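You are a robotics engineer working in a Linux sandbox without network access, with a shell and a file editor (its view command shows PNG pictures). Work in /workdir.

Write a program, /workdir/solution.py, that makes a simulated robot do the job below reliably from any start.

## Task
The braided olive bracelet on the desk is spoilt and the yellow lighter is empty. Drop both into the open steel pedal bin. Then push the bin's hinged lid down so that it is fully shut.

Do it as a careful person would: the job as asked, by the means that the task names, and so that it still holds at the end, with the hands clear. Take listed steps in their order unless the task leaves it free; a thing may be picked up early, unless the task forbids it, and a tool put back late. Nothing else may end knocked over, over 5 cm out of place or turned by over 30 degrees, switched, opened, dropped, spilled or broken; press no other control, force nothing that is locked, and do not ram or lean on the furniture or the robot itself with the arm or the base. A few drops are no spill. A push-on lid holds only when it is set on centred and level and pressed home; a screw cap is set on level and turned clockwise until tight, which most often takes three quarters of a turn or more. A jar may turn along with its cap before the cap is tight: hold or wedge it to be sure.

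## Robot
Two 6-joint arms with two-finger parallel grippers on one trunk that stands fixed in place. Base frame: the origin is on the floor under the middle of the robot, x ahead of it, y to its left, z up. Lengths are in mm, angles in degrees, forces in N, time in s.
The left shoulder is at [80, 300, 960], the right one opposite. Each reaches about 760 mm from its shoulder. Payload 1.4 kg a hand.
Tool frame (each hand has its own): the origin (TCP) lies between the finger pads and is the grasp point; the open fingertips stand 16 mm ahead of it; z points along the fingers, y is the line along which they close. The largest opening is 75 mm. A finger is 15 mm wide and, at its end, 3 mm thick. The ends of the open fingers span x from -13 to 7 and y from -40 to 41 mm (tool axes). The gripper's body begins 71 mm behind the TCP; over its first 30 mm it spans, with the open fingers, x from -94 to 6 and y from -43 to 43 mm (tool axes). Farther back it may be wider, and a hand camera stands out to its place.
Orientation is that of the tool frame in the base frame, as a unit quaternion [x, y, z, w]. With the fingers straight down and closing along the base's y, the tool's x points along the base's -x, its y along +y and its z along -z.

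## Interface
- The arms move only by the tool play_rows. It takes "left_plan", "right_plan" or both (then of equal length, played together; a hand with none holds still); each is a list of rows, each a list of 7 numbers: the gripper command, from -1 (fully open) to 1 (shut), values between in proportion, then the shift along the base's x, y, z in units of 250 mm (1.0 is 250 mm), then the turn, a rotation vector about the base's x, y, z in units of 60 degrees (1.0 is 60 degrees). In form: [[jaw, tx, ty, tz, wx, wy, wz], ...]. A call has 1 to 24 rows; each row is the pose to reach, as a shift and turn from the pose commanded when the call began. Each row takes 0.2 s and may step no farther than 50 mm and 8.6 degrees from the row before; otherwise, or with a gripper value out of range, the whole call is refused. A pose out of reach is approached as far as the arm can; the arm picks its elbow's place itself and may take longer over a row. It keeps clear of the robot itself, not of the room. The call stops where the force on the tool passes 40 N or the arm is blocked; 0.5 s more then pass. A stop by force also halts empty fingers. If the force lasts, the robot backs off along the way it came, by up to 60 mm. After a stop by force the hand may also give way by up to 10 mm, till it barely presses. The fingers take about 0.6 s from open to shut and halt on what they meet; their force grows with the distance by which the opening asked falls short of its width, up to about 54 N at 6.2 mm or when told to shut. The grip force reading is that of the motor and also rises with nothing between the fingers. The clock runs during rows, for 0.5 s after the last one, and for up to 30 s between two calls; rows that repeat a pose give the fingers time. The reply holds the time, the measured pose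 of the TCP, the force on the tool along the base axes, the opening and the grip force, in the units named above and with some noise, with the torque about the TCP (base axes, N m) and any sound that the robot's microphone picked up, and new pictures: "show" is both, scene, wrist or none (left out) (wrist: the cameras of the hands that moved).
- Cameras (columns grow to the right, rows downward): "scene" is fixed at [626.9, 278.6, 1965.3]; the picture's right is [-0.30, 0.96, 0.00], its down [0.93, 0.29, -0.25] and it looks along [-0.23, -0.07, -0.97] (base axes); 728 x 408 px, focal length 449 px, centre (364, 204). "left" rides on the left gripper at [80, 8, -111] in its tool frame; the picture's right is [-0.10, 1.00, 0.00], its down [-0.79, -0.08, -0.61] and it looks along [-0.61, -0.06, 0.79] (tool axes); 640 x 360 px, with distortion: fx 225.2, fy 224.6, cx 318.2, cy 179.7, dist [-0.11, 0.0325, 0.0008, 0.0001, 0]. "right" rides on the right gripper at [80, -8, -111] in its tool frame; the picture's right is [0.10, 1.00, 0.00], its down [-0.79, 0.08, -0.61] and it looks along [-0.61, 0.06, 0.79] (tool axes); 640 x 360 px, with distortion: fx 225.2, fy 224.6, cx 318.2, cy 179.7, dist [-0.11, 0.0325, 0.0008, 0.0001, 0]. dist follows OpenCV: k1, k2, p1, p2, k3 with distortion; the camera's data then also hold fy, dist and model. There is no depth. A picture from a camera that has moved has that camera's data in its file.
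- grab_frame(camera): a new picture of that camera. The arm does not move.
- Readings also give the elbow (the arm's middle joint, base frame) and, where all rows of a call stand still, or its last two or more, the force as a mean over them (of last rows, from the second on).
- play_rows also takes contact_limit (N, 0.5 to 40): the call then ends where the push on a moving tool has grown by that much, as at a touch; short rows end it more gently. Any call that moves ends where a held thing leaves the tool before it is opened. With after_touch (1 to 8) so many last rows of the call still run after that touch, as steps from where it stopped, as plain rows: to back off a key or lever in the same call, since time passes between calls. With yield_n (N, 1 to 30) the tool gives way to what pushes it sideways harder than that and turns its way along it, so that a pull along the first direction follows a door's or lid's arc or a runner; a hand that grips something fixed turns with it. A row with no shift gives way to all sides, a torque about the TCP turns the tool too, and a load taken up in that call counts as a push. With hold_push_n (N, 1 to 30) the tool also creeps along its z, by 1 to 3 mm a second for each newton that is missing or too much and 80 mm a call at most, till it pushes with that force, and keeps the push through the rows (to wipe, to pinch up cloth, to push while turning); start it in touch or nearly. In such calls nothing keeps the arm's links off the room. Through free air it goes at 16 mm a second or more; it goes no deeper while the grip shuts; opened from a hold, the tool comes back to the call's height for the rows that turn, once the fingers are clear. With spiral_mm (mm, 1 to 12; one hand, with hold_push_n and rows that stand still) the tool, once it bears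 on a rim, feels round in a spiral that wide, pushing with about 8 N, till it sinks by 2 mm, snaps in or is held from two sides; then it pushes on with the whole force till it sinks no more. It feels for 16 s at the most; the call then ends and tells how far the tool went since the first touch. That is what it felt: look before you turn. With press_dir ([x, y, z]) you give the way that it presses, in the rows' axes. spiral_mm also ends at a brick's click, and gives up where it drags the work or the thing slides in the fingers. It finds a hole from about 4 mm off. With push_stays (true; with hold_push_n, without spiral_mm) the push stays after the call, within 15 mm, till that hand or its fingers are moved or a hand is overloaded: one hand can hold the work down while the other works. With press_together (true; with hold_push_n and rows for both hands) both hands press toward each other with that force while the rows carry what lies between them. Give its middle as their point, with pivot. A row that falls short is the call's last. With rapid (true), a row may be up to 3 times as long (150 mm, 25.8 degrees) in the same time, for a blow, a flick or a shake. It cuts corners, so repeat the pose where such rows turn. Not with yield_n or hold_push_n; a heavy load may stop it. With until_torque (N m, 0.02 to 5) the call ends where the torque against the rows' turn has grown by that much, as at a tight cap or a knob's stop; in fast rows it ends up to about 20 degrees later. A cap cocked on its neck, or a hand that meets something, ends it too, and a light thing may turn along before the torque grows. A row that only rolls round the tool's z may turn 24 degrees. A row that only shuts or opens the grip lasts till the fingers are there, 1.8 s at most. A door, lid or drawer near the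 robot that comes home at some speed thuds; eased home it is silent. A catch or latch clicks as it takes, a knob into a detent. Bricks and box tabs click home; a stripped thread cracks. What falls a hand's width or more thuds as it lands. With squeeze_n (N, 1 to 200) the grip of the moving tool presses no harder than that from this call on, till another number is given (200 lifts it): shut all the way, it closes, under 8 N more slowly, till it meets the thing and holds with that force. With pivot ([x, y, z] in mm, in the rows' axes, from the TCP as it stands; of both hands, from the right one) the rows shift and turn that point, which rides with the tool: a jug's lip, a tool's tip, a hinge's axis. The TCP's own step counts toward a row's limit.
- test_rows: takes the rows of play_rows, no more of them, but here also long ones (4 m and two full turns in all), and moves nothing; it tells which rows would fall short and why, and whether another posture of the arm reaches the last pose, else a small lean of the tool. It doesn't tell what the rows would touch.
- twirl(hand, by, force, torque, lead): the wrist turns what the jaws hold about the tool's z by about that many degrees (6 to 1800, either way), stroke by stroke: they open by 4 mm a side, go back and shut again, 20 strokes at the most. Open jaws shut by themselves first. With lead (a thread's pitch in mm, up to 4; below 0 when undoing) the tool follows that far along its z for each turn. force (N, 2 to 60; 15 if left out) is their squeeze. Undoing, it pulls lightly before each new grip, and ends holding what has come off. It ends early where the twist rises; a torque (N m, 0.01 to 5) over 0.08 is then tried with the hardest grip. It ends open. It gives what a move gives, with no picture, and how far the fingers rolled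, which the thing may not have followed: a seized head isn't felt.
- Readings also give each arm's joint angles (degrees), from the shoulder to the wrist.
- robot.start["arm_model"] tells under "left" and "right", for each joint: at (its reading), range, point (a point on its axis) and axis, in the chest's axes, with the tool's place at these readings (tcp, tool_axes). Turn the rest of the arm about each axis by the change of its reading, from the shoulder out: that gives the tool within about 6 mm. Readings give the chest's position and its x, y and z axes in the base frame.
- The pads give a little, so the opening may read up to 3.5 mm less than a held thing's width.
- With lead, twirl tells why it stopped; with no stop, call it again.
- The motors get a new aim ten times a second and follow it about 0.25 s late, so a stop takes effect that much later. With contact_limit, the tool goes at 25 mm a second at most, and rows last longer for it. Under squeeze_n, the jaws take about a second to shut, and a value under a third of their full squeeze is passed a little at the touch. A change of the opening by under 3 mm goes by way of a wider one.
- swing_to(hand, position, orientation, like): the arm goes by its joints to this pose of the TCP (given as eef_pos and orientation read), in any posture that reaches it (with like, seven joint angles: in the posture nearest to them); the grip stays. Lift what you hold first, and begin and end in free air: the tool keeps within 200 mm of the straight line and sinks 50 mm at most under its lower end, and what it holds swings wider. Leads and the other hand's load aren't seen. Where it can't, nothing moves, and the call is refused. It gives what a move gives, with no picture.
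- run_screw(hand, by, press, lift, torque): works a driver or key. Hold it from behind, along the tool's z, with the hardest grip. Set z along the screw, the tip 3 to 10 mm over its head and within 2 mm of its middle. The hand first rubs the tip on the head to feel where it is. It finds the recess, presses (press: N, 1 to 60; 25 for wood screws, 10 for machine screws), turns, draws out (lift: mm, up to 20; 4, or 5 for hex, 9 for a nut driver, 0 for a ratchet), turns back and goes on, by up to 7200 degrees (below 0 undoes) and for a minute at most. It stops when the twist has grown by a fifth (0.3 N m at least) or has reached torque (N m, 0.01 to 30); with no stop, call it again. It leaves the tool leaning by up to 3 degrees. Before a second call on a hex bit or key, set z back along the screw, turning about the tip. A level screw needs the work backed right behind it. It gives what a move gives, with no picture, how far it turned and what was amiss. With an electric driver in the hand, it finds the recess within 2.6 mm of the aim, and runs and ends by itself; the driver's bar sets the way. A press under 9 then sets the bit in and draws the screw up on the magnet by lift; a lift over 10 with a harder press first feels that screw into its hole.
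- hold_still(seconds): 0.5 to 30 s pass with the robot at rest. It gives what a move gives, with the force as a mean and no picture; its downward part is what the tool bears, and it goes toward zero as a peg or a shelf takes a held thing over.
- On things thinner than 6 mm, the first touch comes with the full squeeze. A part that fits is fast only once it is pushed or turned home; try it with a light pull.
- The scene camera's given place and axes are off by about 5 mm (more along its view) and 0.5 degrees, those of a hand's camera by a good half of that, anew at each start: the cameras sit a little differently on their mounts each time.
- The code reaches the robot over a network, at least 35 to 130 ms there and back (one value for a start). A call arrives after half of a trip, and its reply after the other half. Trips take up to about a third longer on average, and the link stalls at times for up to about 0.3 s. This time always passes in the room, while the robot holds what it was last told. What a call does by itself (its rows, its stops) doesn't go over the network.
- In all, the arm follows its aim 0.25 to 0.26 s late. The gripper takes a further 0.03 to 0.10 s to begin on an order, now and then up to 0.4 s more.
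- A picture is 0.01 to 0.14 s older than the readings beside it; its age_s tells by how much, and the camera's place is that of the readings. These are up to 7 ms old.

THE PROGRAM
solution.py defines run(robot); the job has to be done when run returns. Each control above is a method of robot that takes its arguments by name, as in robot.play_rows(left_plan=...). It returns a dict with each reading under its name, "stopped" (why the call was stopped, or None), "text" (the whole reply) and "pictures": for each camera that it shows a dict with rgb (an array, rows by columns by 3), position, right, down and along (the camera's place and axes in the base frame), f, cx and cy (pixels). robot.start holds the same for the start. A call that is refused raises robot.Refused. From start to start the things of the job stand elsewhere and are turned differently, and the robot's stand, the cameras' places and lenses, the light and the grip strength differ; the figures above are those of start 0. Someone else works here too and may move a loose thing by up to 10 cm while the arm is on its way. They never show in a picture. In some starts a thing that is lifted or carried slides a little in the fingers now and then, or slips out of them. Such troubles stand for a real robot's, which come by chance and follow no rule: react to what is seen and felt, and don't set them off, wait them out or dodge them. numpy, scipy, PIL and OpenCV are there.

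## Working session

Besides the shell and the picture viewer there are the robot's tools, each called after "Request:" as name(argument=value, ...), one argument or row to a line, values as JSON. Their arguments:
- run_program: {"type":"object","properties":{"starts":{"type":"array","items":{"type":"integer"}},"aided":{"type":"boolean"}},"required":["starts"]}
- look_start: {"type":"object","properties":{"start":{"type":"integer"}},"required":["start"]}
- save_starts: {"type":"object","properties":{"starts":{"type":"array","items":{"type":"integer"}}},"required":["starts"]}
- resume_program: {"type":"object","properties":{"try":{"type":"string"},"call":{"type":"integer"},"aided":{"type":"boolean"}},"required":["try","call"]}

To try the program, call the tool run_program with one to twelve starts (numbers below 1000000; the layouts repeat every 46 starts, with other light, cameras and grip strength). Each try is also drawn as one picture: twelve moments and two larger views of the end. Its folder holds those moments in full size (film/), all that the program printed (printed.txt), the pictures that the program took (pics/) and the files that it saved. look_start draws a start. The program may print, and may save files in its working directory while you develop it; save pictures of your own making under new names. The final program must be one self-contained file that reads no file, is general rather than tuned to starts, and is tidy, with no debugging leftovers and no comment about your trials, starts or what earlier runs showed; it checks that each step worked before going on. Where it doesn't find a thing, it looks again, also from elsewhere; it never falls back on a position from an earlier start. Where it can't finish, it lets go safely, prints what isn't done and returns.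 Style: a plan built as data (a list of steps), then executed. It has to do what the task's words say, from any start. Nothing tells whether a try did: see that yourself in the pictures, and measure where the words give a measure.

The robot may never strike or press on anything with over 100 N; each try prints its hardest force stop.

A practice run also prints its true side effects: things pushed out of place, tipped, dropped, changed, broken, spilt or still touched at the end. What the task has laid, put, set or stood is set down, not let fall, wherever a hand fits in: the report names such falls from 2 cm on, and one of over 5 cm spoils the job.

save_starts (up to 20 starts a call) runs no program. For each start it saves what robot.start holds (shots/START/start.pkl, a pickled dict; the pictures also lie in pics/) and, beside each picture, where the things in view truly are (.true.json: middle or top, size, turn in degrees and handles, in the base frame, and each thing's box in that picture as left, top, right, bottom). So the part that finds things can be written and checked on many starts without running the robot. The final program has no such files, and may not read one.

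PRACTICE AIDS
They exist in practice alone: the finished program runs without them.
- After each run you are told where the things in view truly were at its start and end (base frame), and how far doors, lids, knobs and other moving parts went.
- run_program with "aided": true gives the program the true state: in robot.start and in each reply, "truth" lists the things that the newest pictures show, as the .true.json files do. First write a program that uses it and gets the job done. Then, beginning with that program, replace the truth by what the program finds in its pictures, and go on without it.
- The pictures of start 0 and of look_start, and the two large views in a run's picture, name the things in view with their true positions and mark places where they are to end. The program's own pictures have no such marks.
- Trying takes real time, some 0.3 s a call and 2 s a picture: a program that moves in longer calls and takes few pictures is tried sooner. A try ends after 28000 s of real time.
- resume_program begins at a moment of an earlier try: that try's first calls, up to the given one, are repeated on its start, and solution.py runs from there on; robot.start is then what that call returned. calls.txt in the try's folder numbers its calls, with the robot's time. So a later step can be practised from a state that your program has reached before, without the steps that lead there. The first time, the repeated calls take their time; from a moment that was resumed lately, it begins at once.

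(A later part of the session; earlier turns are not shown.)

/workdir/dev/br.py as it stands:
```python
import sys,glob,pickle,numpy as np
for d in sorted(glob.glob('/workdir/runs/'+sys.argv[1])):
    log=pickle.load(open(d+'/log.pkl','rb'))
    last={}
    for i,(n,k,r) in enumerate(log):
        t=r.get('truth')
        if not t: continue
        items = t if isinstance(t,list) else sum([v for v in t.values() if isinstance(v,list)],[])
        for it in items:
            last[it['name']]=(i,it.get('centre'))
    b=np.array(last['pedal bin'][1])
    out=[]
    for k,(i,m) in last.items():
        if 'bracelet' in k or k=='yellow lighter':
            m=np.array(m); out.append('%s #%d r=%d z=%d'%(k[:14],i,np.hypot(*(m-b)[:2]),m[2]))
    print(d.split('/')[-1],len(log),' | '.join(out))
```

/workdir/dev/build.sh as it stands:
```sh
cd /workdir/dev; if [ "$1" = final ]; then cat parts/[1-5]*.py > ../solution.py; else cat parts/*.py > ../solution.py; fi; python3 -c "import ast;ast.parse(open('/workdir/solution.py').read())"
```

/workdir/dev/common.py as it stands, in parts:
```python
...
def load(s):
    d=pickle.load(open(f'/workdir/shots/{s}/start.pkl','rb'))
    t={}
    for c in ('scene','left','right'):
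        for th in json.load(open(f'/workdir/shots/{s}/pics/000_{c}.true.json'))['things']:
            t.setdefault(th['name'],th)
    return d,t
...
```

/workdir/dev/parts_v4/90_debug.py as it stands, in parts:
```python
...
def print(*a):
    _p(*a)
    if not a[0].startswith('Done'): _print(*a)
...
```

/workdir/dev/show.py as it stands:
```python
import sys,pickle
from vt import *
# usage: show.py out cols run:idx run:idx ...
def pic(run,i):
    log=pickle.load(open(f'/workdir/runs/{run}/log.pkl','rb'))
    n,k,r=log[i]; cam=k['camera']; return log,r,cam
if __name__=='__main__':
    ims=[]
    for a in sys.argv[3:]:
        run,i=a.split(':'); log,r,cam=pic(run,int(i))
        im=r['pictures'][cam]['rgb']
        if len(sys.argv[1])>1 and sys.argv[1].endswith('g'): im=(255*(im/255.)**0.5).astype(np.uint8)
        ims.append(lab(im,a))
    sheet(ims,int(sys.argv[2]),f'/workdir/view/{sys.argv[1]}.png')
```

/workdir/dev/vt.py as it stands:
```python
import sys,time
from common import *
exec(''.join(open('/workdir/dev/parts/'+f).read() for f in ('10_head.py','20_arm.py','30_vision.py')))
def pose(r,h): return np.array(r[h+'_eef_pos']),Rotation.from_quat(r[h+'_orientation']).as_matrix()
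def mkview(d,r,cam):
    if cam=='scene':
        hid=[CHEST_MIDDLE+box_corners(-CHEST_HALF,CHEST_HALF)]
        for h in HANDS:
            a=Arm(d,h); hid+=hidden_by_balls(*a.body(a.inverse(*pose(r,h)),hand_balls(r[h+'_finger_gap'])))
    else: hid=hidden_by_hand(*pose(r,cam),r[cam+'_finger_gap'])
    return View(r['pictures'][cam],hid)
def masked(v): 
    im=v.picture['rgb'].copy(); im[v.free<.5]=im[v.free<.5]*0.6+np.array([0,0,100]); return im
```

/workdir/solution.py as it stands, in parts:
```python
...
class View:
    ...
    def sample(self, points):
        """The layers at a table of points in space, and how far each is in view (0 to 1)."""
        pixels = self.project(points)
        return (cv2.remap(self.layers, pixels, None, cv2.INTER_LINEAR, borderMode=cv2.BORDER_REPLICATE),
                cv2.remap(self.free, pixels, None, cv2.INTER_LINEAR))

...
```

Request:
run_program(
  starts=[187,201,202,203,219,185,233,249,265,226,227,229],
  aided=true,
)

```text
start 187: the program ran to its end; ended at 101 s after 64 calls; force stops 0; side effects: none; picture: runs/018_start187/film.png
truly, at the start (base frame, mm): olive bracelet with the bare white core middle [465.0, 303.0, 760.0], turned 174.0 degrees; pedal bin middle [530.0, -200.0, 652.0], turned 145.0 degrees; yellow lighter middle [654.0, 141.0, 756.0], turned -29.0 degrees; pedal bin lid middle [445.0, -321.0, 954.0], turned to 94.0 degrees (shut 0.0, open 94.0); bracelet tail middle [507.0, 414.0, 752.0]; cracked phone middle [441.0, 465.0, 754.0], turned -92.0 degrees; olive spool middle [647.0, 317.0, 818.0], turned -90.0 degrees; lighter button middle [619.0, 153.0, 755.0], slid to -0.0 (shut 0.0, open 4.0); loose spool end middle [678.0, 267.0, 755.0]; cord offcut middle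 [587.0, 597.0, 752.0]; cord offcut middle [624.0, 593.0, 752.0]
truly, at the end (base frame, mm): pedal bin middle [530.0, -200.0, 652.0], turned 145.0 degrees; yellow lighter middle [529.0, -162.0, 510.0], turned -44.0 degrees; pedal bin lid middle [531.0, -199.0, 843.0], turned to -0.0 degrees (shut 0.0, open 94.0); cracked phone middle [441.0, 465.0, 754.0], turned -92.0 degrees; olive spool middle [647.0, 317.0, 818.0], turned -90.0 degrees; loose spool end middle [678.0, 267.0, 755.0]
truly, parts that move: pedal bin lid turns from 0 (shut) to 94 (open) degrees: 94 at the start, -0 to 94 on the way, -0 at the end; lighter button slides from 0 (shut) to 4 (open) mm: -0 at the start, -0 to -0 on the way, -0 at the end; pedal turns from 0 (shut) to 6 (open) degrees: -0 at the start, -0 to -0 on the way, -0 at the end

start 201: the program ran to its end; ended at 97 s after 61 calls; force stops 0; side effects: none; picture: runs/018_start201/film.png
truly, at the start (base frame, mm): olive bracelet with the bare white core middle [471.0, 362.0, 760.0], turned 2.0 degrees; pedal bin middle [530.0, -150.0, 652.0], turned 145.0 degrees; yellow lighter middle [645.0, 141.0, 756.0], turned 35.0 degrees; pedal bin lid middle [445.0, -271.0, 954.0], turned to 94.0 degrees (shut 0.0, open 94.0); bracelet tail middle [366.0, 318.0, 736.0]; cracked phone middle [441.0, 515.0, 754.0], turned -92.0 degrees; olive spool middle [647.0, 367.0, 818.0], turned -90.0 degrees; loose spool end middle [678.0, 317.0, 755.0]; cord offcut middle [587.0, 647.0, 752.0]; cord offcut middle [624.0, 643.0, 752.0]; black chair middle [548.0, -215.0, 414.0], turned -180.0 degrees
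truly, at the end (base frame, mm): pedal bin middle [530.0, -150.0, 652.0], turned 145.0 degrees; yellow lighter middle [554.0, -128.0, 521.0], turned 11.0 degrees; pedal bin lid middle [531.0, -149.0, 843.0], turned to -0.0 degrees (shut 0.0, open 94.0); cracked phone middle [441.0, 515.0, 754.0], turned -92.0 degrees; olive spool middle [647.0, 367.0, 818.0], turned -90.0 degrees; loose spool end middle [678.0, 317.0, 755.0]
truly, parts that move: pedal bin lid turns from 0 (shut) to 94 (open) degrees: 94 at the start, -0 to 94 on the way, -0 at the end; lighter button slides from 0 (shut) to 4 (open) mm: -0 at the start, -0 to -0 on the way, -0 at the end

start 202: the program ran to its end; ended at 99 s after 59 calls; force stops 0; side effects: none; picture: runs/018_start202/film.png
truly, at the start (base frame, mm): olive bracelet with the bare white core middle [544.0, 347.0, 760.0], turned -90.0 degrees; pedal bin middle [530.0, -200.0, 652.0], turned 145.0 degrees; yellow lighter middle [641.0, 82.0, 756.0], turned -132.0 degrees; pedal bin lid middle [445.0, -321.0, 954.0], turned to 94.0 degrees (shut 0.0, open 94.0); cracked phone middle [441.0, 465.0, 754.0], turned -92.0 degrees; bracelet tail middle [503.0, 465.0, 752.0]; cord offcut middle [587.0, 597.0, 752.0]; cord offcut middle [624.0, 593.0, 752.0]; olive spool middle [647.0, 317.0, 818.0], turned -90.0 degrees; loose spool end middle [678.0, 267.0, 755.0]
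truly, at the end (base frame, mm): pedal bin middle [530.0, -200.0, 652.0], turned 145.0 degrees; yellow lighter middle [541.0, -176.0, 516.0], turned 153.0 degrees; pedal bin lid middle [531.0, -199.0, 843.0], turned to -0.0 degrees (shut 0.0, open 94.0); cracked phone middle [441.0, 465.0, 754.0], turned -92.0 degrees; olive spool middle [647.0, 317.0, 818.0], turned -90.0 degrees; loose spool end middle [678.0, 267.0, 755.0]
truly, parts that move: pedal bin lid turns from 0 (shut) to 94 (open) degrees: 94 at the start, -0 to 94 on the way, -0 at the end; lighter button slides from 0 (shut) to 4 (open) mm: -0 at the start, -0 to -0 on the way, -0 at the end; pedal turns from 0 (shut) to 6 (open) degrees: -0 at the start, -0 to -0 on the way, -0 at the end

start 203: the program ran to its end; ended at 98 s after 60 calls; force stops 0; side effects: none; picture: runs/018_start203/film.png
truly, at the start (base frame, mm): olive bracelet with the bare white core middle [568.0, 340.0, 760.0], turned 93.0 degrees; pedal bin middle [580.0, -150.0, 652.0], turned 145.0 degrees; yellow lighter middle [682.0, 122.0, 756.0], turned 114.0 degrees; pedal bin lid middle [495.0, -271.0, 954.0], turned to 94.0 degrees (shut 0.0, open 94.0); cracked phone middle [491.0, 515.0, 754.0], turned -92.0 degrees; cord offcut middle [637.0, 647.0, 752.0]; olive spool middle [697.0, 367.0, 818.0], turned -90.0 degrees; bracelet tail middle [616.0, 225.0, 752.0]
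truly, at the end (base frame, mm): pedal bin middle [580.0, -150.0, 652.0], turned 145.0 degrees; yellow lighter middle [578.0, -159.0, 518.0], turned 159.0 degrees; pedal bin lid middle [581.0, -149.0, 843.0], turned to -0.0 degrees (shut 0.0, open 94.0); cracked phone middle [491.0, 515.0, 754.0], turned -92.0 degrees; olive spool middle [697.0, 367.0, 818.0], turned -90.0 degrees
truly, parts that move: pedal bin lid turns from 0 (shut) to 94 (open) degrees: 94 at the start, -0 to 94 on the way, -0 at the end; lighter button slides from 0 (shut) to 4 (open) mm: -0 at the start, -0 to -0 on the way, -0 at the end

start 219: the program ran to its end; ended at 99 s after 62 calls; force stops 0; side effects: none; picture: runs/018_start219/film.png
truly, at the start (base frame, mm): olive bracelet with the bare white core middle [661.0, 510.0, 760.0], turned -38.0 degrees; pedal bin middle [580.0, -150.0, 652.0], turned 145.0 degrees; yellow lighter middle [695.0, 188.0, 756.0], turned 101.0 degrees; pedal bin lid middle [495.0, -271.0, 954.0], turned to 94.0 degrees (shut 0.0, open 94.0); cracked phone middle [491.0, 515.0, 754.0], turned -92.0 degrees; bracelet tail middle [561.0, 528.0, 752.0]; cord offcut middle [637.0, 647.0, 752.0]; olive spool middle [697.0, 367.0, 818.0], turned -90.0 degrees
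truly, at the end (base frame, mm): pedal bin middle [580.0, -150.0, 652.0], turned 145.0 degrees; yellow lighter middle [625.0, -151.0, 510.0], turned 83.0 degrees; pedal bin lid middle [581.0, -149.0, 843.0], turned to -0.0 degrees (shut 0.0, open 94.0); cracked phone middle [491.0, 515.0, 754.0], turned -92.0 degrees; olive spool middle [697.0, 367.0, 818.0], turned -90.0 degrees
truly, parts that move: pedal bin lid turns from 0 (shut) to 94 (open) degrees: 94 at the start, -0 to 94 on the way, -0 at the end; pedal turns from 0 (shut) to 6 (open) degrees: -0 at the start, -0 to -0 on the way, -0 at the end; lighter button slides from 0 (shut) to 4 (open) mm: -0 at the start, -0 to -0 on the way, -0 at the end

start 185: the program ran to its end; ended at 103 s after 64 calls; force stops 0; side effects: none; picture: runs/018_start185/film.png
truly, at the start (base frame, mm): olive bracelet with the bare white core middle [614.0, 458.0, 760.0], turned -37.0 degrees; pedal bin middle [530.0, -200.0, 652.0], turned 145.0 degrees; yellow lighter middle [654.0, 61.0, 756.0], turned 55.0 degrees; pedal bin lid middle [445.0, -321.0, 954.0], turned to 94.0 degrees (shut 0.0, open 94.0); cracked phone middle [441.0, 465.0, 754.0], turned -92.0 degrees; bracelet tail middle [513.0, 477.0, 752.0]; cord offcut middle [587.0, 597.0, 752.0]; cord offcut middle [624.0, 593.0, 752.0]; olive spool middle [647.0, 317.0, 818.0], turned -90.0 degrees; loose spool end middle [678.0, 267.0, 755.0]
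truly, at the end (base frame, mm): pedal bin middle [530.0, -200.0, 652.0], turned 145.0 degrees; yellow lighter middle [561.0, -123.0, 510.0], turned -30.0 degrees; pedal bin lid middle [531.0, -199.0, 843.0], turned to -0.0 degrees (shut 0.0, open 94.0); cracked phone middle [441.0, 465.0, 754.0], turned -92.0 degrees; olive spool middle [647.0, 317.0, 818.0], turned -90.0 degrees; loose spool end middle [678.0, 267.0, 755.0]
truly, parts that move: pedal bin lid turns from 0 (shut) to 94 (open) degrees: 94 at the start, -0 to 94 on the way, -0 at the end; pedal turns from 0 (shut) to 6 (open) degrees: -0 at the start, -0 to -0 on the way, -0 at the end; lighter button slides from 0 (shut) to 4 (open) mm: -0 at the start, -0 to -0 on the way, -0 at the end

start 233: the program ran to its end; ended at 107 s after 69 calls; force stops 0; side effects: none; picture: runs/018_start233/film.png
truly, at the start (base frame, mm): olive bracelet with the bare white core middle [465.0, 303.0, 760.0], turned 174.0 degrees; pedal bin middle [530.0, -200.0, 652.0], turned 145.0 degrees; yellow lighter middle [654.0, 141.0, 756.0], turned -29.0 degrees; pedal bin lid middle [445.0, -321.0, 954.0], turned to 93.8 degrees (shut 0.0, open 94.0); bracelet tail middle [507.0, 414.0, 752.0]; cracked phone middle [441.0, 465.0, 754.0], turned -92.0 degrees; olive spool middle [647.0, 317.0, 818.0], turned -90.0 degrees; lighter button middle [619.0, 153.0, 755.0], slid to -0.0 (shut 0.0, open 4.0); loose spool end middle [678.0, 267.0, 755.0]; cord offcut middle [587.0, 597.0, 752.0]; cord offcut middle [624.0, 593.0, 752.0]
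truly, at the end (base frame, mm): pedal bin middle [530.0, -200.0, 652.0], turned 145.0 degrees; yellow lighter middle [525.0, -163.0, 510.0], turned -46.0 degrees; pedal bin lid middle [531.0, -199.0, 843.0], turned to -0.0 degrees (shut 0.0, open 94.0); cracked phone middle [441.0, 465.0, 754.0], turned -92.0 degrees; olive spool middle [647.0, 317.0, 818.0], turned -90.0 degrees; loose spool end middle [678.0, 267.0, 755.0]
truly, parts that move: pedal bin lid turns from 0 (shut) to 94 (open) degrees: 93.8 at the start, -0 to 94 on the way, -0 at the end; lighter button slides from 0 (shut) to 4 (open) mm: -0 at the start, -0 to -0 on the way, -0 at the end; pedal turns from 0 (shut) to 6 (open) degrees: -0 at the start, -0 to -0 on the way, -0 at the end

start 249: the program ran to its end; ended at 94 s after 59 calls; force stops 0; side effects: none; picture: runs/018_start249/film.png
truly, at the start (base frame, mm): olive bracelet with the bare white core middle [568.0, 340.0, 760.0], turned 93.0 degrees; pedal bin middle [580.0, -150.0, 652.0], turned 145.0 degrees; yellow lighter middle [682.0, 122.0, 756.0], turned 114.0 degrees; pedal bin lid middle [495.0, -271.0, 954.0], turned to 94.0 degrees (shut 0.0, open 94.0); cracked phone middle [491.0, 515.0, 754.0], turned -92.0 degrees; cord offcut middle [637.0, 647.0, 752.0]; olive spool middle [697.0, 367.0, 818.0], turned -90.0 degrees; bracelet tail middle [616.0, 225.0, 752.0]
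truly, at the end (base frame, mm): pedal bin middle [580.0, -150.0, 652.0], turned 145.0 degrees; yellow lighter middle [625.0, -69.0, 510.0], turned 155.0 degrees; pedal bin lid middle [581.0, -149.0, 843.0], turned to -0.0 degrees (shut 0.0, open 94.0); cracked phone middle [491.0, 515.0, 754.0], turned -92.0 degrees; olive spool middle [697.0, 367.0, 818.0], turned -90.0 degrees
truly, parts that move: pedal bin lid turns from 0 (shut) to 94 (open) degrees: 94 at the start, -0 to 94 on the way, -0 at the end; pedal turns from 0 (shut) to 6 (open) degrees: -0 at the start, -0 to -0 on the way, -0 at the end; lighter button slides from 0 (shut) to 4 (open) mm: -0 at the start, -0 to -0 on the way, -0 at the end

start 265: the program ran to its end; ended at 118 s after 76 calls; force stops 0; side effects: none; picture: runs/018_start265/film.png
truly, at the start (base frame, mm): olive bracelet with the bare white core middle [661.0, 510.0, 760.0], turned -38.0 degrees; pedal bin middle [580.0, -150.0, 652.0], turned 145.0 degrees; yellow lighter middle [695.0, 188.0, 756.0], turned 101.0 degrees; pedal bin lid middle [495.0, -271.0, 954.0], turned to 94.0 degrees (shut 0.0, open 94.0); cracked phone middle [491.0, 515.0, 754.0], turned -92.0 degrees; bracelet tail middle [561.0, 528.0, 752.0]; cord offcut middle [637.0, 647.0, 752.0]; olive spool middle [697.0, 367.0, 818.0], turned -90.0 degrees
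truly, at the end (base frame, mm): pedal bin middle [580.0, -150.0, 652.0], turned 145.0 degrees; yellow lighter middle [629.0, -155.0, 516.0], turned 109.0 degrees; pedal bin lid middle [581.0, -149.0, 843.0], turned to -0.0 degrees (shut 0.0, open 94.0); cracked phone middle [491.0, 515.0, 754.0], turned -92.0 degrees; olive spool middle [697.0, 367.0, 818.0], turned -90.0 degrees
truly, parts that move: pedal bin lid turns from 0 (shut) to 94 (open) degrees: 94 at the start, -0 to 94 on the way, -0 at the end; lighter button slides from 0 (shut) to 4 (open) mm: -0 at the start, -0 to -0 on the way, -0 at the end
Trying again: the fingers have missed the yellow lighter.

start 226: the program ran to its end; ended at 113 s after 64 calls; force stops 0; side effects: none; picture: runs/018_start226/film.png
truly, at the start (base frame, mm): olive bracelet with the bare white core middle [544.0, 347.0, 760.0], turned -90.0 degrees; pedal bin middle [530.0, -200.0, 652.0], turned 145.0 degrees; yellow lighter middle [543.0, 126.0, 756.0], turned 160.0 degrees; pedal bin lid middle [445.0, -321.0, 954.0], turned to 94.0 degrees (shut 0.0, open 94.0); cracked phone middle [441.0, 465.0, 754.0], turned -92.0 degrees; bracelet tail middle [503.0, 465.0, 752.0]; cord offcut middle [587.0, 597.0, 752.0]; cord offcut middle [624.0, 593.0, 752.0]; olive spool middle [647.0, 317.0, 818.0], turned -90.0 degrees; loose spool end middle [678.0, 267.0, 755.0]
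truly, at the end (base frame, mm): pedal bin middle [530.0, -200.0, 652.0], turned 145.0 degrees; yellow lighter middle [554.0, -165.0, 510.0], turned -22.0 degrees; pedal bin lid middle [531.0, -199.0, 843.0], turned to -0.0 degrees (shut 0.0, open 94.0); cracked phone middle [441.0, 465.0, 754.0], turned -92.0 degrees; olive spool middle [647.0, 317.0, 818.0], turned -90.0 degrees; loose spool end middle [678.0, 267.0, 755.0]
truly, parts that move: pedal bin lid turns from 0 (shut) to 94 (open) degrees: 94 at the start, -0 to 94 on the way, -0 at the end; lighter button slides from 0 (shut) to 4 (open) mm: -0 at the start, -0 to -0 on the way, -0 at the end; pedal turns from 0 (shut) to 6 (open) degrees: -0 at the start, -0 to -0 on the way, -0 at the end

start 227: the program ran to its end; ended at 121 s after 67 calls; force stops 0; side effects: none; picture: runs/018_start227/film.png
truly, at the start (base frame, mm): olive bracelet with the bare white core middle [175.0, 595.0, 760.0], turned -45.0 degrees; pedal bin middle [552.0, 198.0, 652.0], turned -170.0 degrees; yellow lighter middle [383.0, 481.0, 756.0], turned -96.0 degrees; pedal bin lid middle [577.0, 52.0, 954.0], turned to 94.0 degrees (shut 0.0, open 94.0); bracelet tail middle [62.0, 648.0, 752.0]; cracked phone middle [19.0, 605.0, 754.0], turned -47.0 degrees; cord offcut middle [28.0, 802.0, 752.0]; olive spool middle [269.0, 646.0, 818.0], turned -45.0 degrees; cord offcut middle [58.0, 825.0, 752.0]
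truly, at the end (base frame, mm): pedal bin middle [552.0, 198.0, 652.0], turned -170.0 degrees; yellow lighter middle [552.0, 169.0, 523.0], turned -125.0 degrees; pedal bin lid middle [552.0, 199.0, 843.0], turned to -0.0 degrees (shut 0.0, open 94.0); olive spool middle [269.0, 646.0, 818.0], turned -45.0 degrees; loose spool end middle [326.0, 633.0, 755.0]; cracked phone middle [18.0, 605.0, 754.0], turned -48.0 degrees
truly, parts that move: pedal bin lid turns from 0 (shut) to 94 (open) degrees: 94 at the start, -0 to 94 on the way, -0 at the end; lighter button slides from 0 (shut) to 4 (open) mm: -0 at the start, -0 to -0 on the way, -0 at the end; pedal turns from 0 (shut) to 6 (open) degrees: -0 at the start, -0 to -0 on the way, -0 at the end; phone side key slides from 0 (shut) to 2 (open) mm: -0 at the start, -0 to -0 on the way, -0 at the end
Trying again: the yellow lighter is not where the hand was aiming.

start 229: the program ran to its end; ended at 102 s after 60 calls; force stops 0; side effects: none; picture: runs/018_start229/film.png
truly, at the start (base frame, mm): olive bracelet with the bare white core middle [609.0, 394.0, 760.0], turned 167.0 degrees; pedal bin middle [630.0, -100.0, 652.0], turned 145.0 degrees; yellow lighter middle [536.0, 170.0, 756.0], turned -149.0 degrees; pedal bin lid middle [545.0, -221.0, 954.0], turned to 94.0 degrees (shut 0.0, open 94.0); cracked phone middle [541.0, 565.0, 754.0], turned -92.0 degrees; bracelet tail middle [628.0, 501.0, 752.0]; lighter button middle [563.0, 194.0, 755.0], slid to -0.0 (shut 0.0, open 4.0)
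truly, at the end (base frame, mm): pedal bin middle [630.0, -100.0, 652.0], turned 145.0 degrees; yellow lighter middle [701.0, -112.0, 520.0], turned -22.0 degrees; pedal bin lid middle [631.0, -99.0, 843.0], turned to -0.0 degrees (shut 0.0, open 94.0); cracked phone middle [541.0, 565.0, 754.0], turned -92.0 degrees
truly, parts that move: pedal bin lid turns from 0 (shut) to 94 (open) degrees: 94 at the start, -0 to 94 on the way, -0 at the end; lighter button slides from 0 (shut) to 4 (open) mm: -0 at the start, -0 to -0 on the way, -0 at the end
```

```bash
cd /workdir/dev; python3 br.py '018*'; python3 summ.py '018_start2[0-6][3579]' | grep -v 'push\|cpu\|^   S.br([0-9,-]*)0.[0-3]. S.li'| cut -c1-600; grep -n "grab_frame {'camera': 'left'}\|set_fingers<pick" ../runs/018_start265/dbg.txt | cut -c1-150
```

```text
018_start185 65 olive bracelet #64 r=54 z=512 | yellow lighter #64 r=83 z=510 | bracelet tail #24 r=94 z=517
018_start187 65 olive bracelet #64 r=63 z=514 | yellow lighter #64 r=38 z=510 | bracelet tail #46 r=81 z=517
018_start201 62 olive bracelet #50 r=55 z=513 | yellow lighter #61 r=32 z=521 | bracelet tail #24 r=31 z=508
018_start202 60 olive bracelet #59 r=29 z=513 | yellow lighter #59 r=26 z=516 | bracelet tail #24 r=45 z=509
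018_start203 61 olive bracelet #60 r=25 z=516 | yellow lighter #60 r=9 z=518 | bracelet tail #58 r=36 z=511
018_start219 63 olive bracelet #62 r=49 z=514 | yellow lighter #62 r=45 z=510 | bracelet tail #25 r=90 z=506
018_start226 65 olive bracelet #64 r=38 z=514 | yellow lighter #64 r=42 z=510 | bracelet tail #62 r=36 z=508
018_start227 68 olive bracelet #57 r=44 z=513 | yellow lighter #67 r=29 z=523 | bracelet tail #27 r=96 z=514
018_start229 61 olive bracelet #60 r=51 z=514 | yellow lighter #60 r=72 z=520 | bracelet tail #25 r=68 z=516
018_start233 70 olive bracelet #69 r=85 z=552 | yellow lighter #69 r=37 z=510 | bracelet tail #58 r=82 z=552
018_start249 60 olive bracelet #59 r=26 z=518 | yellow lighter #59 r=92 z=510 | bracelet tail #57 r=22 z=507
018_start265 77 olive bracelet #76 r=52 z=514 | yellow lighter #76 r=49 z=516 | bracelet tail #25 r=53 z=515
== 018_start203
  S.bin(564,-149)1.10 
   S.sp(683,366)0.60 S.br(555,340)0.74 Gl[l5 c5 s0 r65] w.br(568,333,+0)1.15 Gl[l5 c5 s0 r66] w.br(569,333,-8)1.18 m0/5 <dz0 F5> m0/0 GAP7.3 <letgo held [571, -140, 930] off 11 lean 40 yz 0.56> THUD S.br(645,112)0.02 
   S.li(665,123)0.80 Gl[l38 c3 s25 r53] w.li(679,120,+8)1.50 Gl[l41 c2 s30 r45] w.li(689,111,+0)1.41 m1/12 <dz5 F9> m0/3 GAP23.1 <letgo held [570, -136, 907] off 14 lean 59 yz 00> THUD S.li(549,27)0.07 
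== 018_start219
  S.bin(584,-145)1.28 
   S.sp(703,368)0.65 S.br(667,509)0.76 Gl[l38 c-5 s0 r53] w.br(667,502,-8)1.35 Gl[l38 c-5 s0 r53] w.br(672,503,-8)1.39 m2/3 <dz0 F7> m0/2 GAP6.4 <letgo held [594, -137, 933] off 12 lean 50 yz -0.39> THUD S.br(671,199)0.03 
   S.li(699,194)0.82 Gl[l41 c6 s45 r47] w.li(692,180,-8)1.65 Gl[l41 c6 s35 r47] w.li(692,176,-8)1.14 m3/3 <dz3 F6> m0/2 GAP23.5 <letgo held [587, -134, 908] off 11 lean 60 yz 0.44> THUD S.li(583,32)0.09 
== 018_start227
  S.bin(560,180)1.15 
   S.sp(277,634)0.63 S.br(183,582)0.75 Gl[l17 c5 s15 r50] w.br(181,562,-8)1.13 Gl[l-6 c0 s0 r57] w.br(185,567,-8)0.98 Gl[l-6 c0 s0 r64] w.br(187,574,-16)1.00 m1/6 <dz1 F15> m0/0 GAP6.4 <letgo held [560, 192, 899] off 12 lean 0 yz 00> w.brIN(555,237)1.52 S.br(-30,671)0.17 
   S.li(391,464)0.72 Gl[l0 c0 s0 r66] w.li(380,473,-16)1.23 Gl[l6 c0 s0 r58] w.li(410,528,-8)1.67 <Trying again: the yellow lighter is not where the hand was aiming.> S.li(418,532)0.81 Gl[l6 c0 s-10 r58] w.li(407,540,-16)1.42 Gl[l11 c2 s-15 r55] w.li(412,542,-8)1.73 m0/0 <dz-2 F5> m0/1 GAP23.2 <letgo held [560, 191, 904] off 11 lean 10 yz -0.18> THUD S.li(357,183)0.11 
== 018_start229
  S.bin(625,-108)1.12 
   S.sp(744,412)0.71 S.br(606,391)0.82 Gl[l18 c0 s0 r62] w.br(610,395,+0)1.25 Gl[l18 c0 s0 r57] w.br(608,398,+0)1.35 m2/5 <dz3 F5> m0/1 GAP7.2 <letgo held [621, -89, 929] off 19 lean 50 yz -0.38> w.brIN(625,-108)0.00 shake S.br(700,489)0.01 
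   S.li(528,163)1.16 Gl[l12 c0 s0 r73] w.li(541,169,+0)1.28 Gl[l18 c0 s0 r75] w.li(542,171,+0)1.47 m1/4 <dz3 F6> m2/3 GAP23.2 <letgo held [622, -90, 935] off 17 lean 60 yz -01> THUD S.li(611,71)0.11 
== 018_start233
  S.bin(526,-194)1.01 
   S.sp(645,323)0.61 S.br(957,837)0.11 LOOK S.br(461,311)1.00 Gl[l6 c0 s0 r66] w.br(469,303,+0)0.63 Gl[l6 c0 s0 r66] w.br(465,300,+0)1.22 m2/2 <dz1 F9> m0/0 GAP5.9 <letgo held [533, -186, 931] off 10 lean 50 yz 0.38> w.brIN(424,-325)0.01 shake S.br(957,837)0.13 
   S.li(653,146)0.69 Gl[l35 c2 s5 r59] w.li(673,131,+8)1.43 Gl[l41 c2 s5 r44] w.li(669,124,+8)1.66 m7/7 w.li(671,123,+8)1.50 m0/1 <dz12 F5> m0/1 GAP23.1 <letgo held [533, -185, 901] off 11 lean 60 yz 00> THUD S.li(617,359)0.15 
== 018_start249
  S.bin(587,-138)0.95 
   S.sp(697,374)0.68 S.br(572,345)0.90 Gl[l5 c5 s0 r66] w.br(567,340,+0)0.79 Gl[l12 c0 s0 r59] w.br(569,339,-8)1.25 m0/5 <dz1 F5> m1/1 GAP7.3 <letgo held [594, -126, 922] off 14 lean 49 yz 0.38> THUD S.br(400,100)0.00 
   S.li(683,134)0.90 Gl[l41 c6 s25 r46] w.li(675,129,+8)1.19 Gl[l41 c3 s25 r45] w.li(684,120,+0)1.04 m0/11 <dz5 F6> m0/2 GAP23.4 <letgo held [589, -124, 906] off 14 lean 60 yz 01> THUD S.li(652,377)0.08 
== 018_start265
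  S.bin(577,-141)1.18 
   S.sp(698,379)0.62 S.br(663,523)0.81 Gl[l38 c-4 s0 r53] w.br(669,505,-8)1.35 Gl[l38 c-5 s0 r53] w.br(662,501,+0)1.34 m2/2 <dz0 F7> m0/1 GAP6.1 <letgo held [584, -131, 931] off 12 lean 50 yz -0.38> THUD S.br(656,702)0.05 
   S.li(695,201)0.79 Gl[l41 c6 s45 r47] w.li(693,181,-8)1.45 Gl[l41 c6 s35 r47] w.li(686,187,+0)1.22 m0/10 <dz3 F6> m0/0 GAP0.0 GAP74.9 <Trying again: the fingers have missed the yellow lighter.> S.li(722,211)0.77 Gl[l44 c8 s45 r40] w.li(712,198,+0)1.56 Gl[l41 c6 s45 r47] w.li(715,196,+0)1.43 m0/4 <dz3 F6> m0/1 GAP23.0 <letgo held [580, -127, 907] off 14 lean 59 yz 0.43> THUD S.li(566,39)0.11 
13:  #6 grab_frame {'camera': 'left'} view<come_over<pick_up
17:  #8 grab_frame {'camera': 'left'} view<close_in<pick_up
29:  #16 t=22 l n=2 set_fingers<pick_up<throw_away [634, 552, 763] gap 6.1 F[-5, -2, 7]  []
54:  #28 grab_frame {'camera': 'left'} view<come_over<pick_up
59:  #31 grab_frame {'camera': 'left'} view<close_in<pick_up
69:  #37 t=54 l n=2 set_fingers<pick_up<throw_away [692, 195, 772] gap 0.0 F[-7, 0, 4]  []
70:  #38 t=56 l n=2 set_fingers<pick_up<throw_away [694, 199, 770] gap 74.9 F[-3, 2, 3]  []
80:  #43 grab_frame {'camera': 'left'} view<come_over<pick_up
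85:  #46 grab_frame {'camera': 'left'} view<close_in<pick_up
95:  #52 t=73 l n=2 set_fingers<pick_up<throw_away [714, 197, 766] gap 23.0 F[-6, 1, 4]  []
```

```bash
cd /workdir/dev; sed -n 50,98p ../runs/018_start265/dbg.txt | cut -c1-170; python3 show.py a 2 018_start265:28 018_start265:31 018_start265:43 018_start265:46; python3 - <<'E'
import pickle
log=pickle.load(open('/workdir/runs/018_start265/log.pkl','rb'))
for i in (27,28,31,36,37,38,39,40,41,43,46,51,52,53,54,55):
    t=[x for x in log[i][2].get('truth',[]) if x['name']=='yellow lighter']
    print(i,log[i][0],t and (t[0]['centre'],t[0]['yaw'],t[0].get('tilt')))
E
```

```text
     see lighter S [695.0, 201.0, 757.0] 100 0.79
     grasp left [688.0, 208.0, 766.0] az -35 lean 41 cant 6 skew 45 gap 75 [-6.0, 71.0, 36.0, 33.0, -15.0, 26.0] room 47
  #26 t=43 l n=10 travel<hover<come_over [627, 241, 880] gap 74.9 F[2, 0, -1]  []
  #27 t=43 l n=1 move<settle<travel [626, 241, 894] gap 74.9 F[9, 0, -1]  []
  #28 grab_frame {'camera': 'left'} view<come_over<pick_up
     see lighter w [693.0, 181.0, 749.0] 103 1.45
     grasp left [687.0, 189.0, 766.0] az -41 lean 41 cant 6 skew 35 gap 75 [-7.0, 72.0, 32.0, 36.0, -19.0, 31.0] room 47
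  #29 t=46 l n=5 move<settle<close_in [687, 194, 823] gap 74.9 F[-15, 1, 1]  []
  #30 t=47 l n=1 move<settle<close_in [687, 188, 815] gap 74.9 F[2, 0, 2]  []
  #31 grab_frame {'camera': 'left'} view<close_in<pick_up
     see lighter w [686.0, 187.0, 757.0] 103 1.22
     mis 0/10
  #32 t=48 l n=3 move<touch_down<_touch [676, 191, 791] gap 74.9 F[14, -1, -2]  []
  #33 t=50 l n=3 move<touch_down<_touch [682, 192, 787] gap 74.9 F[7, 0, 0]  []
  #34 t=51 l n=3 move<touch_down<_touch [680, 194, 779] gap 74.9 F[-3, 0, 1]  []
  #35 t=52 l n=3 move<touch_down<_touch [678, 195, 770] gap 74.9 F[-3, 1, 3]  []
  #36 t=53 l n=3 move<touch_down<_touch [680, 195, 768] gap 74.9 F[-13, 3, 6]  []
     touch T [0.0, -0.0, 3.0] Fz 6.5
     mis 0/0
  #37 t=54 l n=2 set_fingers<pick_up<throw_away [692, 195, 772] gap 0.0 F[-7, 0, 4]  []
  #38 t=56 l n=2 set_fingers<pick_up<throw_away [694, 199, 770] gap 74.9 F[-3, 2, 3]  []
  #39 t=58 l n=5 move<withdraw<pick_up [675, 198, 783] gap 74.9 F[6, 0, -2]  []
  #40 t=59 l n=5 move<withdraw<pick_up [635, 229, 898] gap 74.9 F[10, 0, 1]  []
Trying again: the fingers have missed the yellow lighter.
  #41 grab_frame {'camera': 'scene'} view<survey<views
     see bin S [577.0, -141.0, 825.0] 0 1.20
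     see spool S [698.0, 379.0, 886.0] 0 0.62
     see lighter S [722.0, 211.0, 757.0] 106 0.77
     grasp left [714.0, 217.0, 767.0] az -28 lean 44 cant 8 skew 45 gap 75 [-6.0, 74.0, 30.0, 30.0, -10.0, 22.0] room 40
  #42 t=62 l n=3 travel<hover<come_over [634, 246, 890] gap 74.9 F[6, 0, 0]  []
  #43 grab_frame {'camera': 'left'} view<come_over<pick_up
     see lighter w [712.0, 198.0, 757.0] 109 1.56
     grasp left [704.0, 204.0, 766.0] az -26 lean 41 cant 6 skew 45 gap 75 [-8.0, 76.0, 26.0, 36.0, -8.0, 18.0] room 47
  #44 t=65 l n=5 move<settle<close_in [708, 205, 828] gap 74.9 F[-11, 2, 1]  []
  #45 t=65 l n=1 move<settle<close_in [703, 204, 810] gap 74.9 F[-11, 1, 0]  []
  #46 grab_frame {'camera': 'left'} view<close_in<pick_up
     see lighter w [715.0, 196.0, 757.0] 109 1.43
     mis 0/4
  #47 t=67 l n=3 move<touch_down<_touch [705, 203, 795] gap 74.9 F[-11, 2, 1]  []
  #48 t=68 l n=3 move<touch_down<_touch [711, 201, 788] gap 74.9 F[5, -1, 1]  []
  #49 t=70 l n=3 move<touch_down<_touch [707, 202, 774] gap 74.9 F[1, 0, 2]  []
  #50 t=71 l n=3 move<touch_down<_touch [708, 201, 769] gap 74.9 F[-10, 2, 4]  []
  #51 t=72 l n=3 move<touch_down<_touch [709, 201, 768] gap 74.9 F[-9, 2, 6]  []
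     touch T [1.0, -1.0, 3.0] Fz 6.1
     mis 0/1
  #52 t=73 l n=2 set_fingers<pick_up<throw_away [714, 197, 766] gap 23.0 F[-6, 1, 4]  []
  #53 t=75 l n=6 move<withdraw<pick_up [700, 200, 779] gap 23.0 F[12, -2, -3]  []
  #54 t=77 l n=6 move<withdraw<pick_up [641, 228, 898] gap 23.0 F[-1, -1, -2]  []
  #55 grab_frame {'camera': 'scene'} view<survey<carry_to_bin
27 play_rows ([695.0, 188.0, 756.0], 101.0, 0)
28 grab_frame ([695.0, 188.0, 756.0], 101.0, 0)
31 grab_frame ([695.0, 188.0, 756.0], 101.0, 0)
36 play_rows ([695.0, 188.0, 756.0], 101.0, 0)
37 play_rows ([714.0, 190.0, 756.0], 109.0, 0)
38 play_rows ([723.0, 198.0, 756.0], 106.0, 0)
39 play_rows ([723.0, 198.0, 756.0], 106.0, 0)
40 play_rows ([723.0, 198.0, 756.0], 106.0, 0)
41 grab_frame ([723.0, 198.0, 756.0], 106.0, 0)
43 grab_frame ([723.0, 198.0, 756.0], 106.0, 0)
46 grab_frame ([723.0, 198.0, 756.0], 106.0, 0)
51 play_rows ([723.0, 198.0, 756.0], 106.0, 0)
52 play_rows ([743.0, 184.0, 758.0], 150.0, 9)
53 play_rows ([728.0, 187.0, 766.0], 150.0, 8)
54 play_rows ([670.0, 213.0, 889.0], 151.0, 10)
55 grab_frame ([670.0, 213.0, 889.0], 151.0, 10)
```

View /workdir/view/a.png

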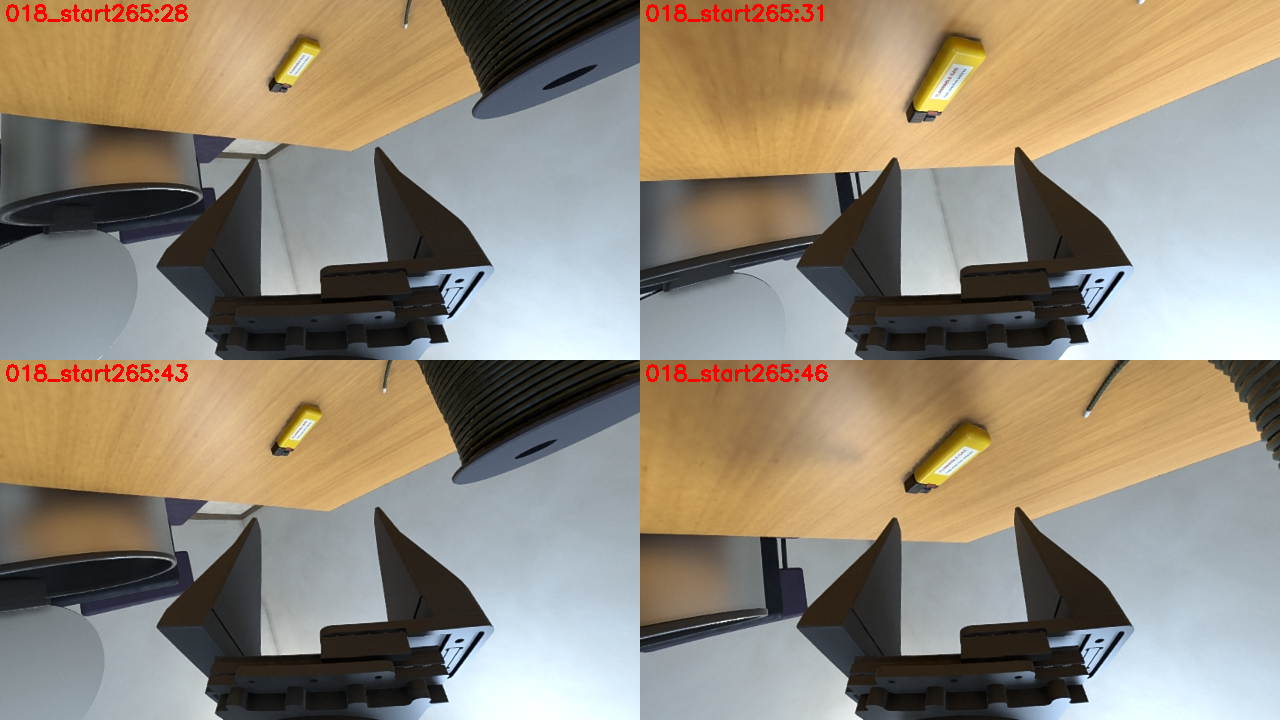

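```bash
cd /workdir/dev; cat > sl.py <<'E'
import sys,pickle,re,glob,numpy as np
from scipy.spatial.transform import Rotation as R
rows=[]
for d in sorted(glob.glob('/workdir/runs/'+sys.argv[1])):
    log=pickle.load(open(d+'/log.pkl','rb')); L=open(d+'/dbg.txt').read().split('\n'); cur=None
    for j,l in enumerate(L):
        if 'see lighter w' in l: cur='li'
        if 'see bracelet w' in l: cur='br'
        m=re.match(r"  #(\d+) t=\d+ (\w) n=\d set_fingers<pick_up",l)
        if not m or cur!='li' or 'gap 7' in l: continue
        i=int(m[1]); h={'l':'left','r':'right'}[m[2]]
        def rel(i):
            r=log[i][2]; t=[x for x in r.get('truth',[]) if x['name']=='yellow lighter']
            if not t: return None
            p=np.array(r[h+'_eef_pos']); F=R.from_quat(r[h+'_orientation']).as_matrix()
            az=np.degrees(np.arctan2(F[1,1],F[0,1]))-90; f=np.array([np.cos(np.radians(az)),np.sin(np.radians(az)),0]); s=np.cross([0,0,1],f)
            c=np.array(t[0]['centre'])-p-F@[0,0,10]
            return c@f,c@s,(t[0]['yaw']-az+90)%180-90,np.degrees(np.arcsin(-F[2,0])),np.degrees(np.arcsin(F[2,1])),p@f,p[2],t[0].get('tilt'),r[h+'_contact_force']@f
        a,b=rel(i-1),rel(i)
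        if a and b and a[3]>20: rows.append((abs(a[2]),'%s lean %3d cant %3d skew %4d  before %4d %4d after %4d %4d skew %3d tilt %2d | tcp moved %3d dz %3d Ff %3d gap %.1f'%(d[-12:],a[3],a[4],a[2],a[0],a[1],b[0],b[1],b[2],b[7],b[5]-a[5],b[6]-a[6],a[8],log[i][2][h+'_finger_gap'])))
for _,r in sorted(rows): print(r)
E
python3 sl.py '01[3-8]*'
```

```text
Traceback (most recent call last):
  File "/workdir/dev/sl.py", line 19, in <module>
    a,b=rel(i-1),rel(i)
        ~~~^^^^^
  File "/workdir/dev/sl.py", line 15, in rel
    p=np.array(r[h+'_eef_pos']); F=R.from_quat(r[h+'_orientation']).as_matrix()
               ~^^^^^^^^^^^^^^
KeyError: 'left_eef_pos'
```

```bash
cd /workdir/dev; sed -i "s/a,b=rel(i-1),rel(i)/a,b=rel(max(k for k in range(i) if 'left_eef_pos' in log[k][2])),rel(i)/" sl.py; python3 sl.py '01[3-8]*'
```

```text
/016_start32 lean  23 cant   0 skew    2  before   -8    9 after  -10    5 skew  -5 tilt  0 | tcp moved   0 dz   0 Ff   2 gap 23.4
s/015_start6 lean  30 cant   0 skew    2  before  -24    4 after  -27    2 skew   3 tilt  0 | tcp moved   2 dz   0 Ff  -5 gap 23.5
/016_start33 lean  23 cant  -2 skew    3  before  -20    3 after  -20    6 skew  -2 tilt  0 | tcp moved   0 dz  -1 Ff   0 gap 23.7
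018_start233 lean  42 cant   3 skew   -4  before  -28   10 after  -31    8 skew   0 tilt  1 | tcp moved   4 dz   1 Ff  -9 gap 23.1
018_start187 lean  42 cant   2 skew   -4  before  -30   11 after  -31    7 skew   0 tilt  1 | tcp moved   2 dz   0 Ff -10 gap 23.3
s/014_start7 lean  24 cant   0 skew   -6  before  -10    1 after  -12    1 skew  -2 tilt  0 | tcp moved   3 dz   0 Ff  -3 gap 23.5
/014_start49 lean  42 cant   2 skew   -7  before  -39    9 after  -41    9 skew  -3 tilt  1 | tcp moved   4 dz   0 Ff   1 gap 23.4
/016_start49 lean  42 cant   2 skew   -7  before  -21    8 after  -20    4 skew   0 tilt  0 | tcp moved   0 dz   0 Ff  -3 gap 23.4
/013_start29 lean  26 cant   2 skew   -7  before  -22    7 after  -22    5 skew  -1 tilt  2 | tcp moved   5 dz   0 Ff  -3 gap 23.5
/017_start41 lean  35 cant   0 skew   -7  before   -8    6 after   -9    4 skew  -1 tilt  2 | tcp moved   1 dz   0 Ff   0 gap 23.4
s/014_start3 lean  42 cant   2 skew   -9  before  -39    8 after  -43   10 skew  -4 tilt  0 | tcp moved   7 dz   0 Ff   0 gap 23.5
s/016_start3 lean  38 cant   2 skew  -13  before  -23    6 after  -27    5 skew   0 tilt  1 | tcp moved   5 dz   0 Ff  -1 gap 23.2
/017_start29 lean  23 cant   2 skew  -13  before  -19    7 after  -23    4 skew  -2 tilt  0 | tcp moved  -1 dz  -1 Ff  -3 gap 23.5
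/014_start15 lean  40 cant   2 skew  -15  before   -3   -3 after   -4    0 skew   3 tilt  1 | tcp moved   0 dz   0 Ff  -5 gap 23.4
/015_start11 lean  24 cant   0 skew  -15  before   10    0 after   10    0 skew  -4 tilt  1 | tcp moved   2 dz  -1 Ff  -1 gap 23.5
/015_start16 lean  23 cant  -2 skew   17  before   -8    1 after   -8    2 skew  -2 tilt  0 | tcp moved   1 dz   0 Ff  -6 gap 23.5
/017_start19 lean  42 cant   2 skew  -21  before    9    3 after   10   -3 skew   2 tilt  3 | tcp moved   2 dz   0 Ff  -1 gap 23.5
/013_start19 lean  43 cant   5 skew  -22  before    0   -1 after    4   -3 skew   1 tilt  6 | tcp moved   4 dz  -1 Ff   1 gap 23.2
018_start249 lean  43 cant   2 skew  -22  before   -1    0 after   -3   -3 skew   2 tilt  1 | tcp moved   1 dz   0 Ff   3 gap 23.4
/015_start17 lean  41 cant  -5 skew   23  before  -24    4 after  -30    5 skew   0 tilt  3 | tcp moved   9 dz   1 Ff  -8 gap 23.2
/016_start17 lean  39 cant  -2 skew   23  before   -8    5 after  -13    7 skew   1 tilt  1 | tcp moved   5 dz   0 Ff -11 gap 23.2
018_start201 lean  40 cant  -3 skew   24  before  -12    5 after   -8   10 skew   0 tilt  1 | tcp moved   0 dz  -1 Ff  -1 gap 23.4
018_start203 lean  42 cant   2 skew  -26  before  -12    1 after  -11   -3 skew   2 tilt  2 | tcp moved   2 dz  -1 Ff  -1 gap 23.1
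/013_start40 lean  32 cant   8 skew  -28  before    6    1 after    8    0 skew  -1 tilt 10 | tcp moved   3 dz  -2 Ff  -1 gap 23.2
018_start202 lean  39 cant  -6 skew   32  before    7    7 after    8    8 skew  -1 tilt  2 | tcp moved   2 dz   0 Ff  -5 gap 23.4
/013_start18 lean  42 cant  -5 skew   35  before   -5   11 after  -13    9 skew  -2 tilt  3 | tcp moved   4 dz  -1 Ff  -5 gap 23.2
/014_start18 lean  42 cant  -5 skew   36  before  -11   11 after  -11    9 skew   0 tilt  4 | tcp moved   2 dz  -1 Ff  -7 gap 23.6
018_start265 lean  42 cant   5 skew  -36  before    8    4 after   12   10 skew -29 tilt  0 | tcp moved  11 dz   3 Ff -11 gap 0.0
018_start219 lean  42 cant   6 skew  -37  before   -4    8 after   -2    3 skew  -5 tilt  6 | tcp moved   6 dz  -1 Ff  -8 gap 23.5
/014_start47 lean  42 cant  -5 skew   39  before   -6   -8 after    0   -3 skew   0 tilt  7 | tcp moved   4 dz  -2 Ff  -8 gap 23.3
/014_start59 lean  38 cant   5 skew  -39  before   -2    7 after   -3    2 skew  -3 tilt  3 | tcp moved   4 dz  -1 Ff  -6 gap 23.6
/014_start81 lean  38 cant   8 skew  -41  before    7    0 after    8    2 skew  -8 tilt  4 | tcp moved   6 dz  -2 Ff  -3 gap 23.9
/014_start40 lean  42 cant   8 skew  -42  before    2    0 after   14    2 skew   0 tilt  0 | tcp moved   9 dz  -2 Ff  -9 gap 23.9
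018_start185 lean  42 cant  -5 skew   43  before  -12   -9 after  -11   -2 skew   0 tilt  3 | tcp moved   6 dz  -1 Ff  -5 gap 23.1
018_start265 lean  41 cant   5 skew  -47  before    7    2 after   25    0 skew  -3 tilt  9 | tcp moved   4 dz  -2 Ff  -8 gap 23.0
```

```bash
cd /workdir/dev; bash build.sh final; grep -c "" ../solution.py; grep -n "pickle\|open(\|dbg\|truth" ../solution.py; python3 -c "
import random; random.seed(7); l=random.sample(range(1000,999999),48); print(l); print([x%46 for x in l])"
```

```text
1396
1284:    def lid_stands_open(self):
1350:            if not self.lid_stands_open():
1361:            if self.lid_stands_open():
[340563, 994908, 159176, 415002, 683554, 51631, 76954, 862168, 562913, 99702, 384452, 612097, 61816, 954893, 533084, 226127, 40317, 91122, 455710, 439485, 74248, 253353, 96119, 578814, 446140, 62981, 868017, 593921, 130815, 994473, 235083, 662259, 658911, 612316, 994744, 65867, 606136, 614984, 416949, 52998, 232821, 49845, 584705, 901169, 140643, 304677, 440499, 152262]
[25, 20, 16, 36, 40, 19, 42, 36, 11, 20, 30, 21, 38, 25, 36, 37, 21, 42, 34, 1, 4, 31, 25, 42, 32, 7, 43, 15, 37, 45, 23, 43, 7, 10, 40, 41, 40, 10, 5, 6, 15, 27, 45, 29, 21, 19, 3, 2]
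```

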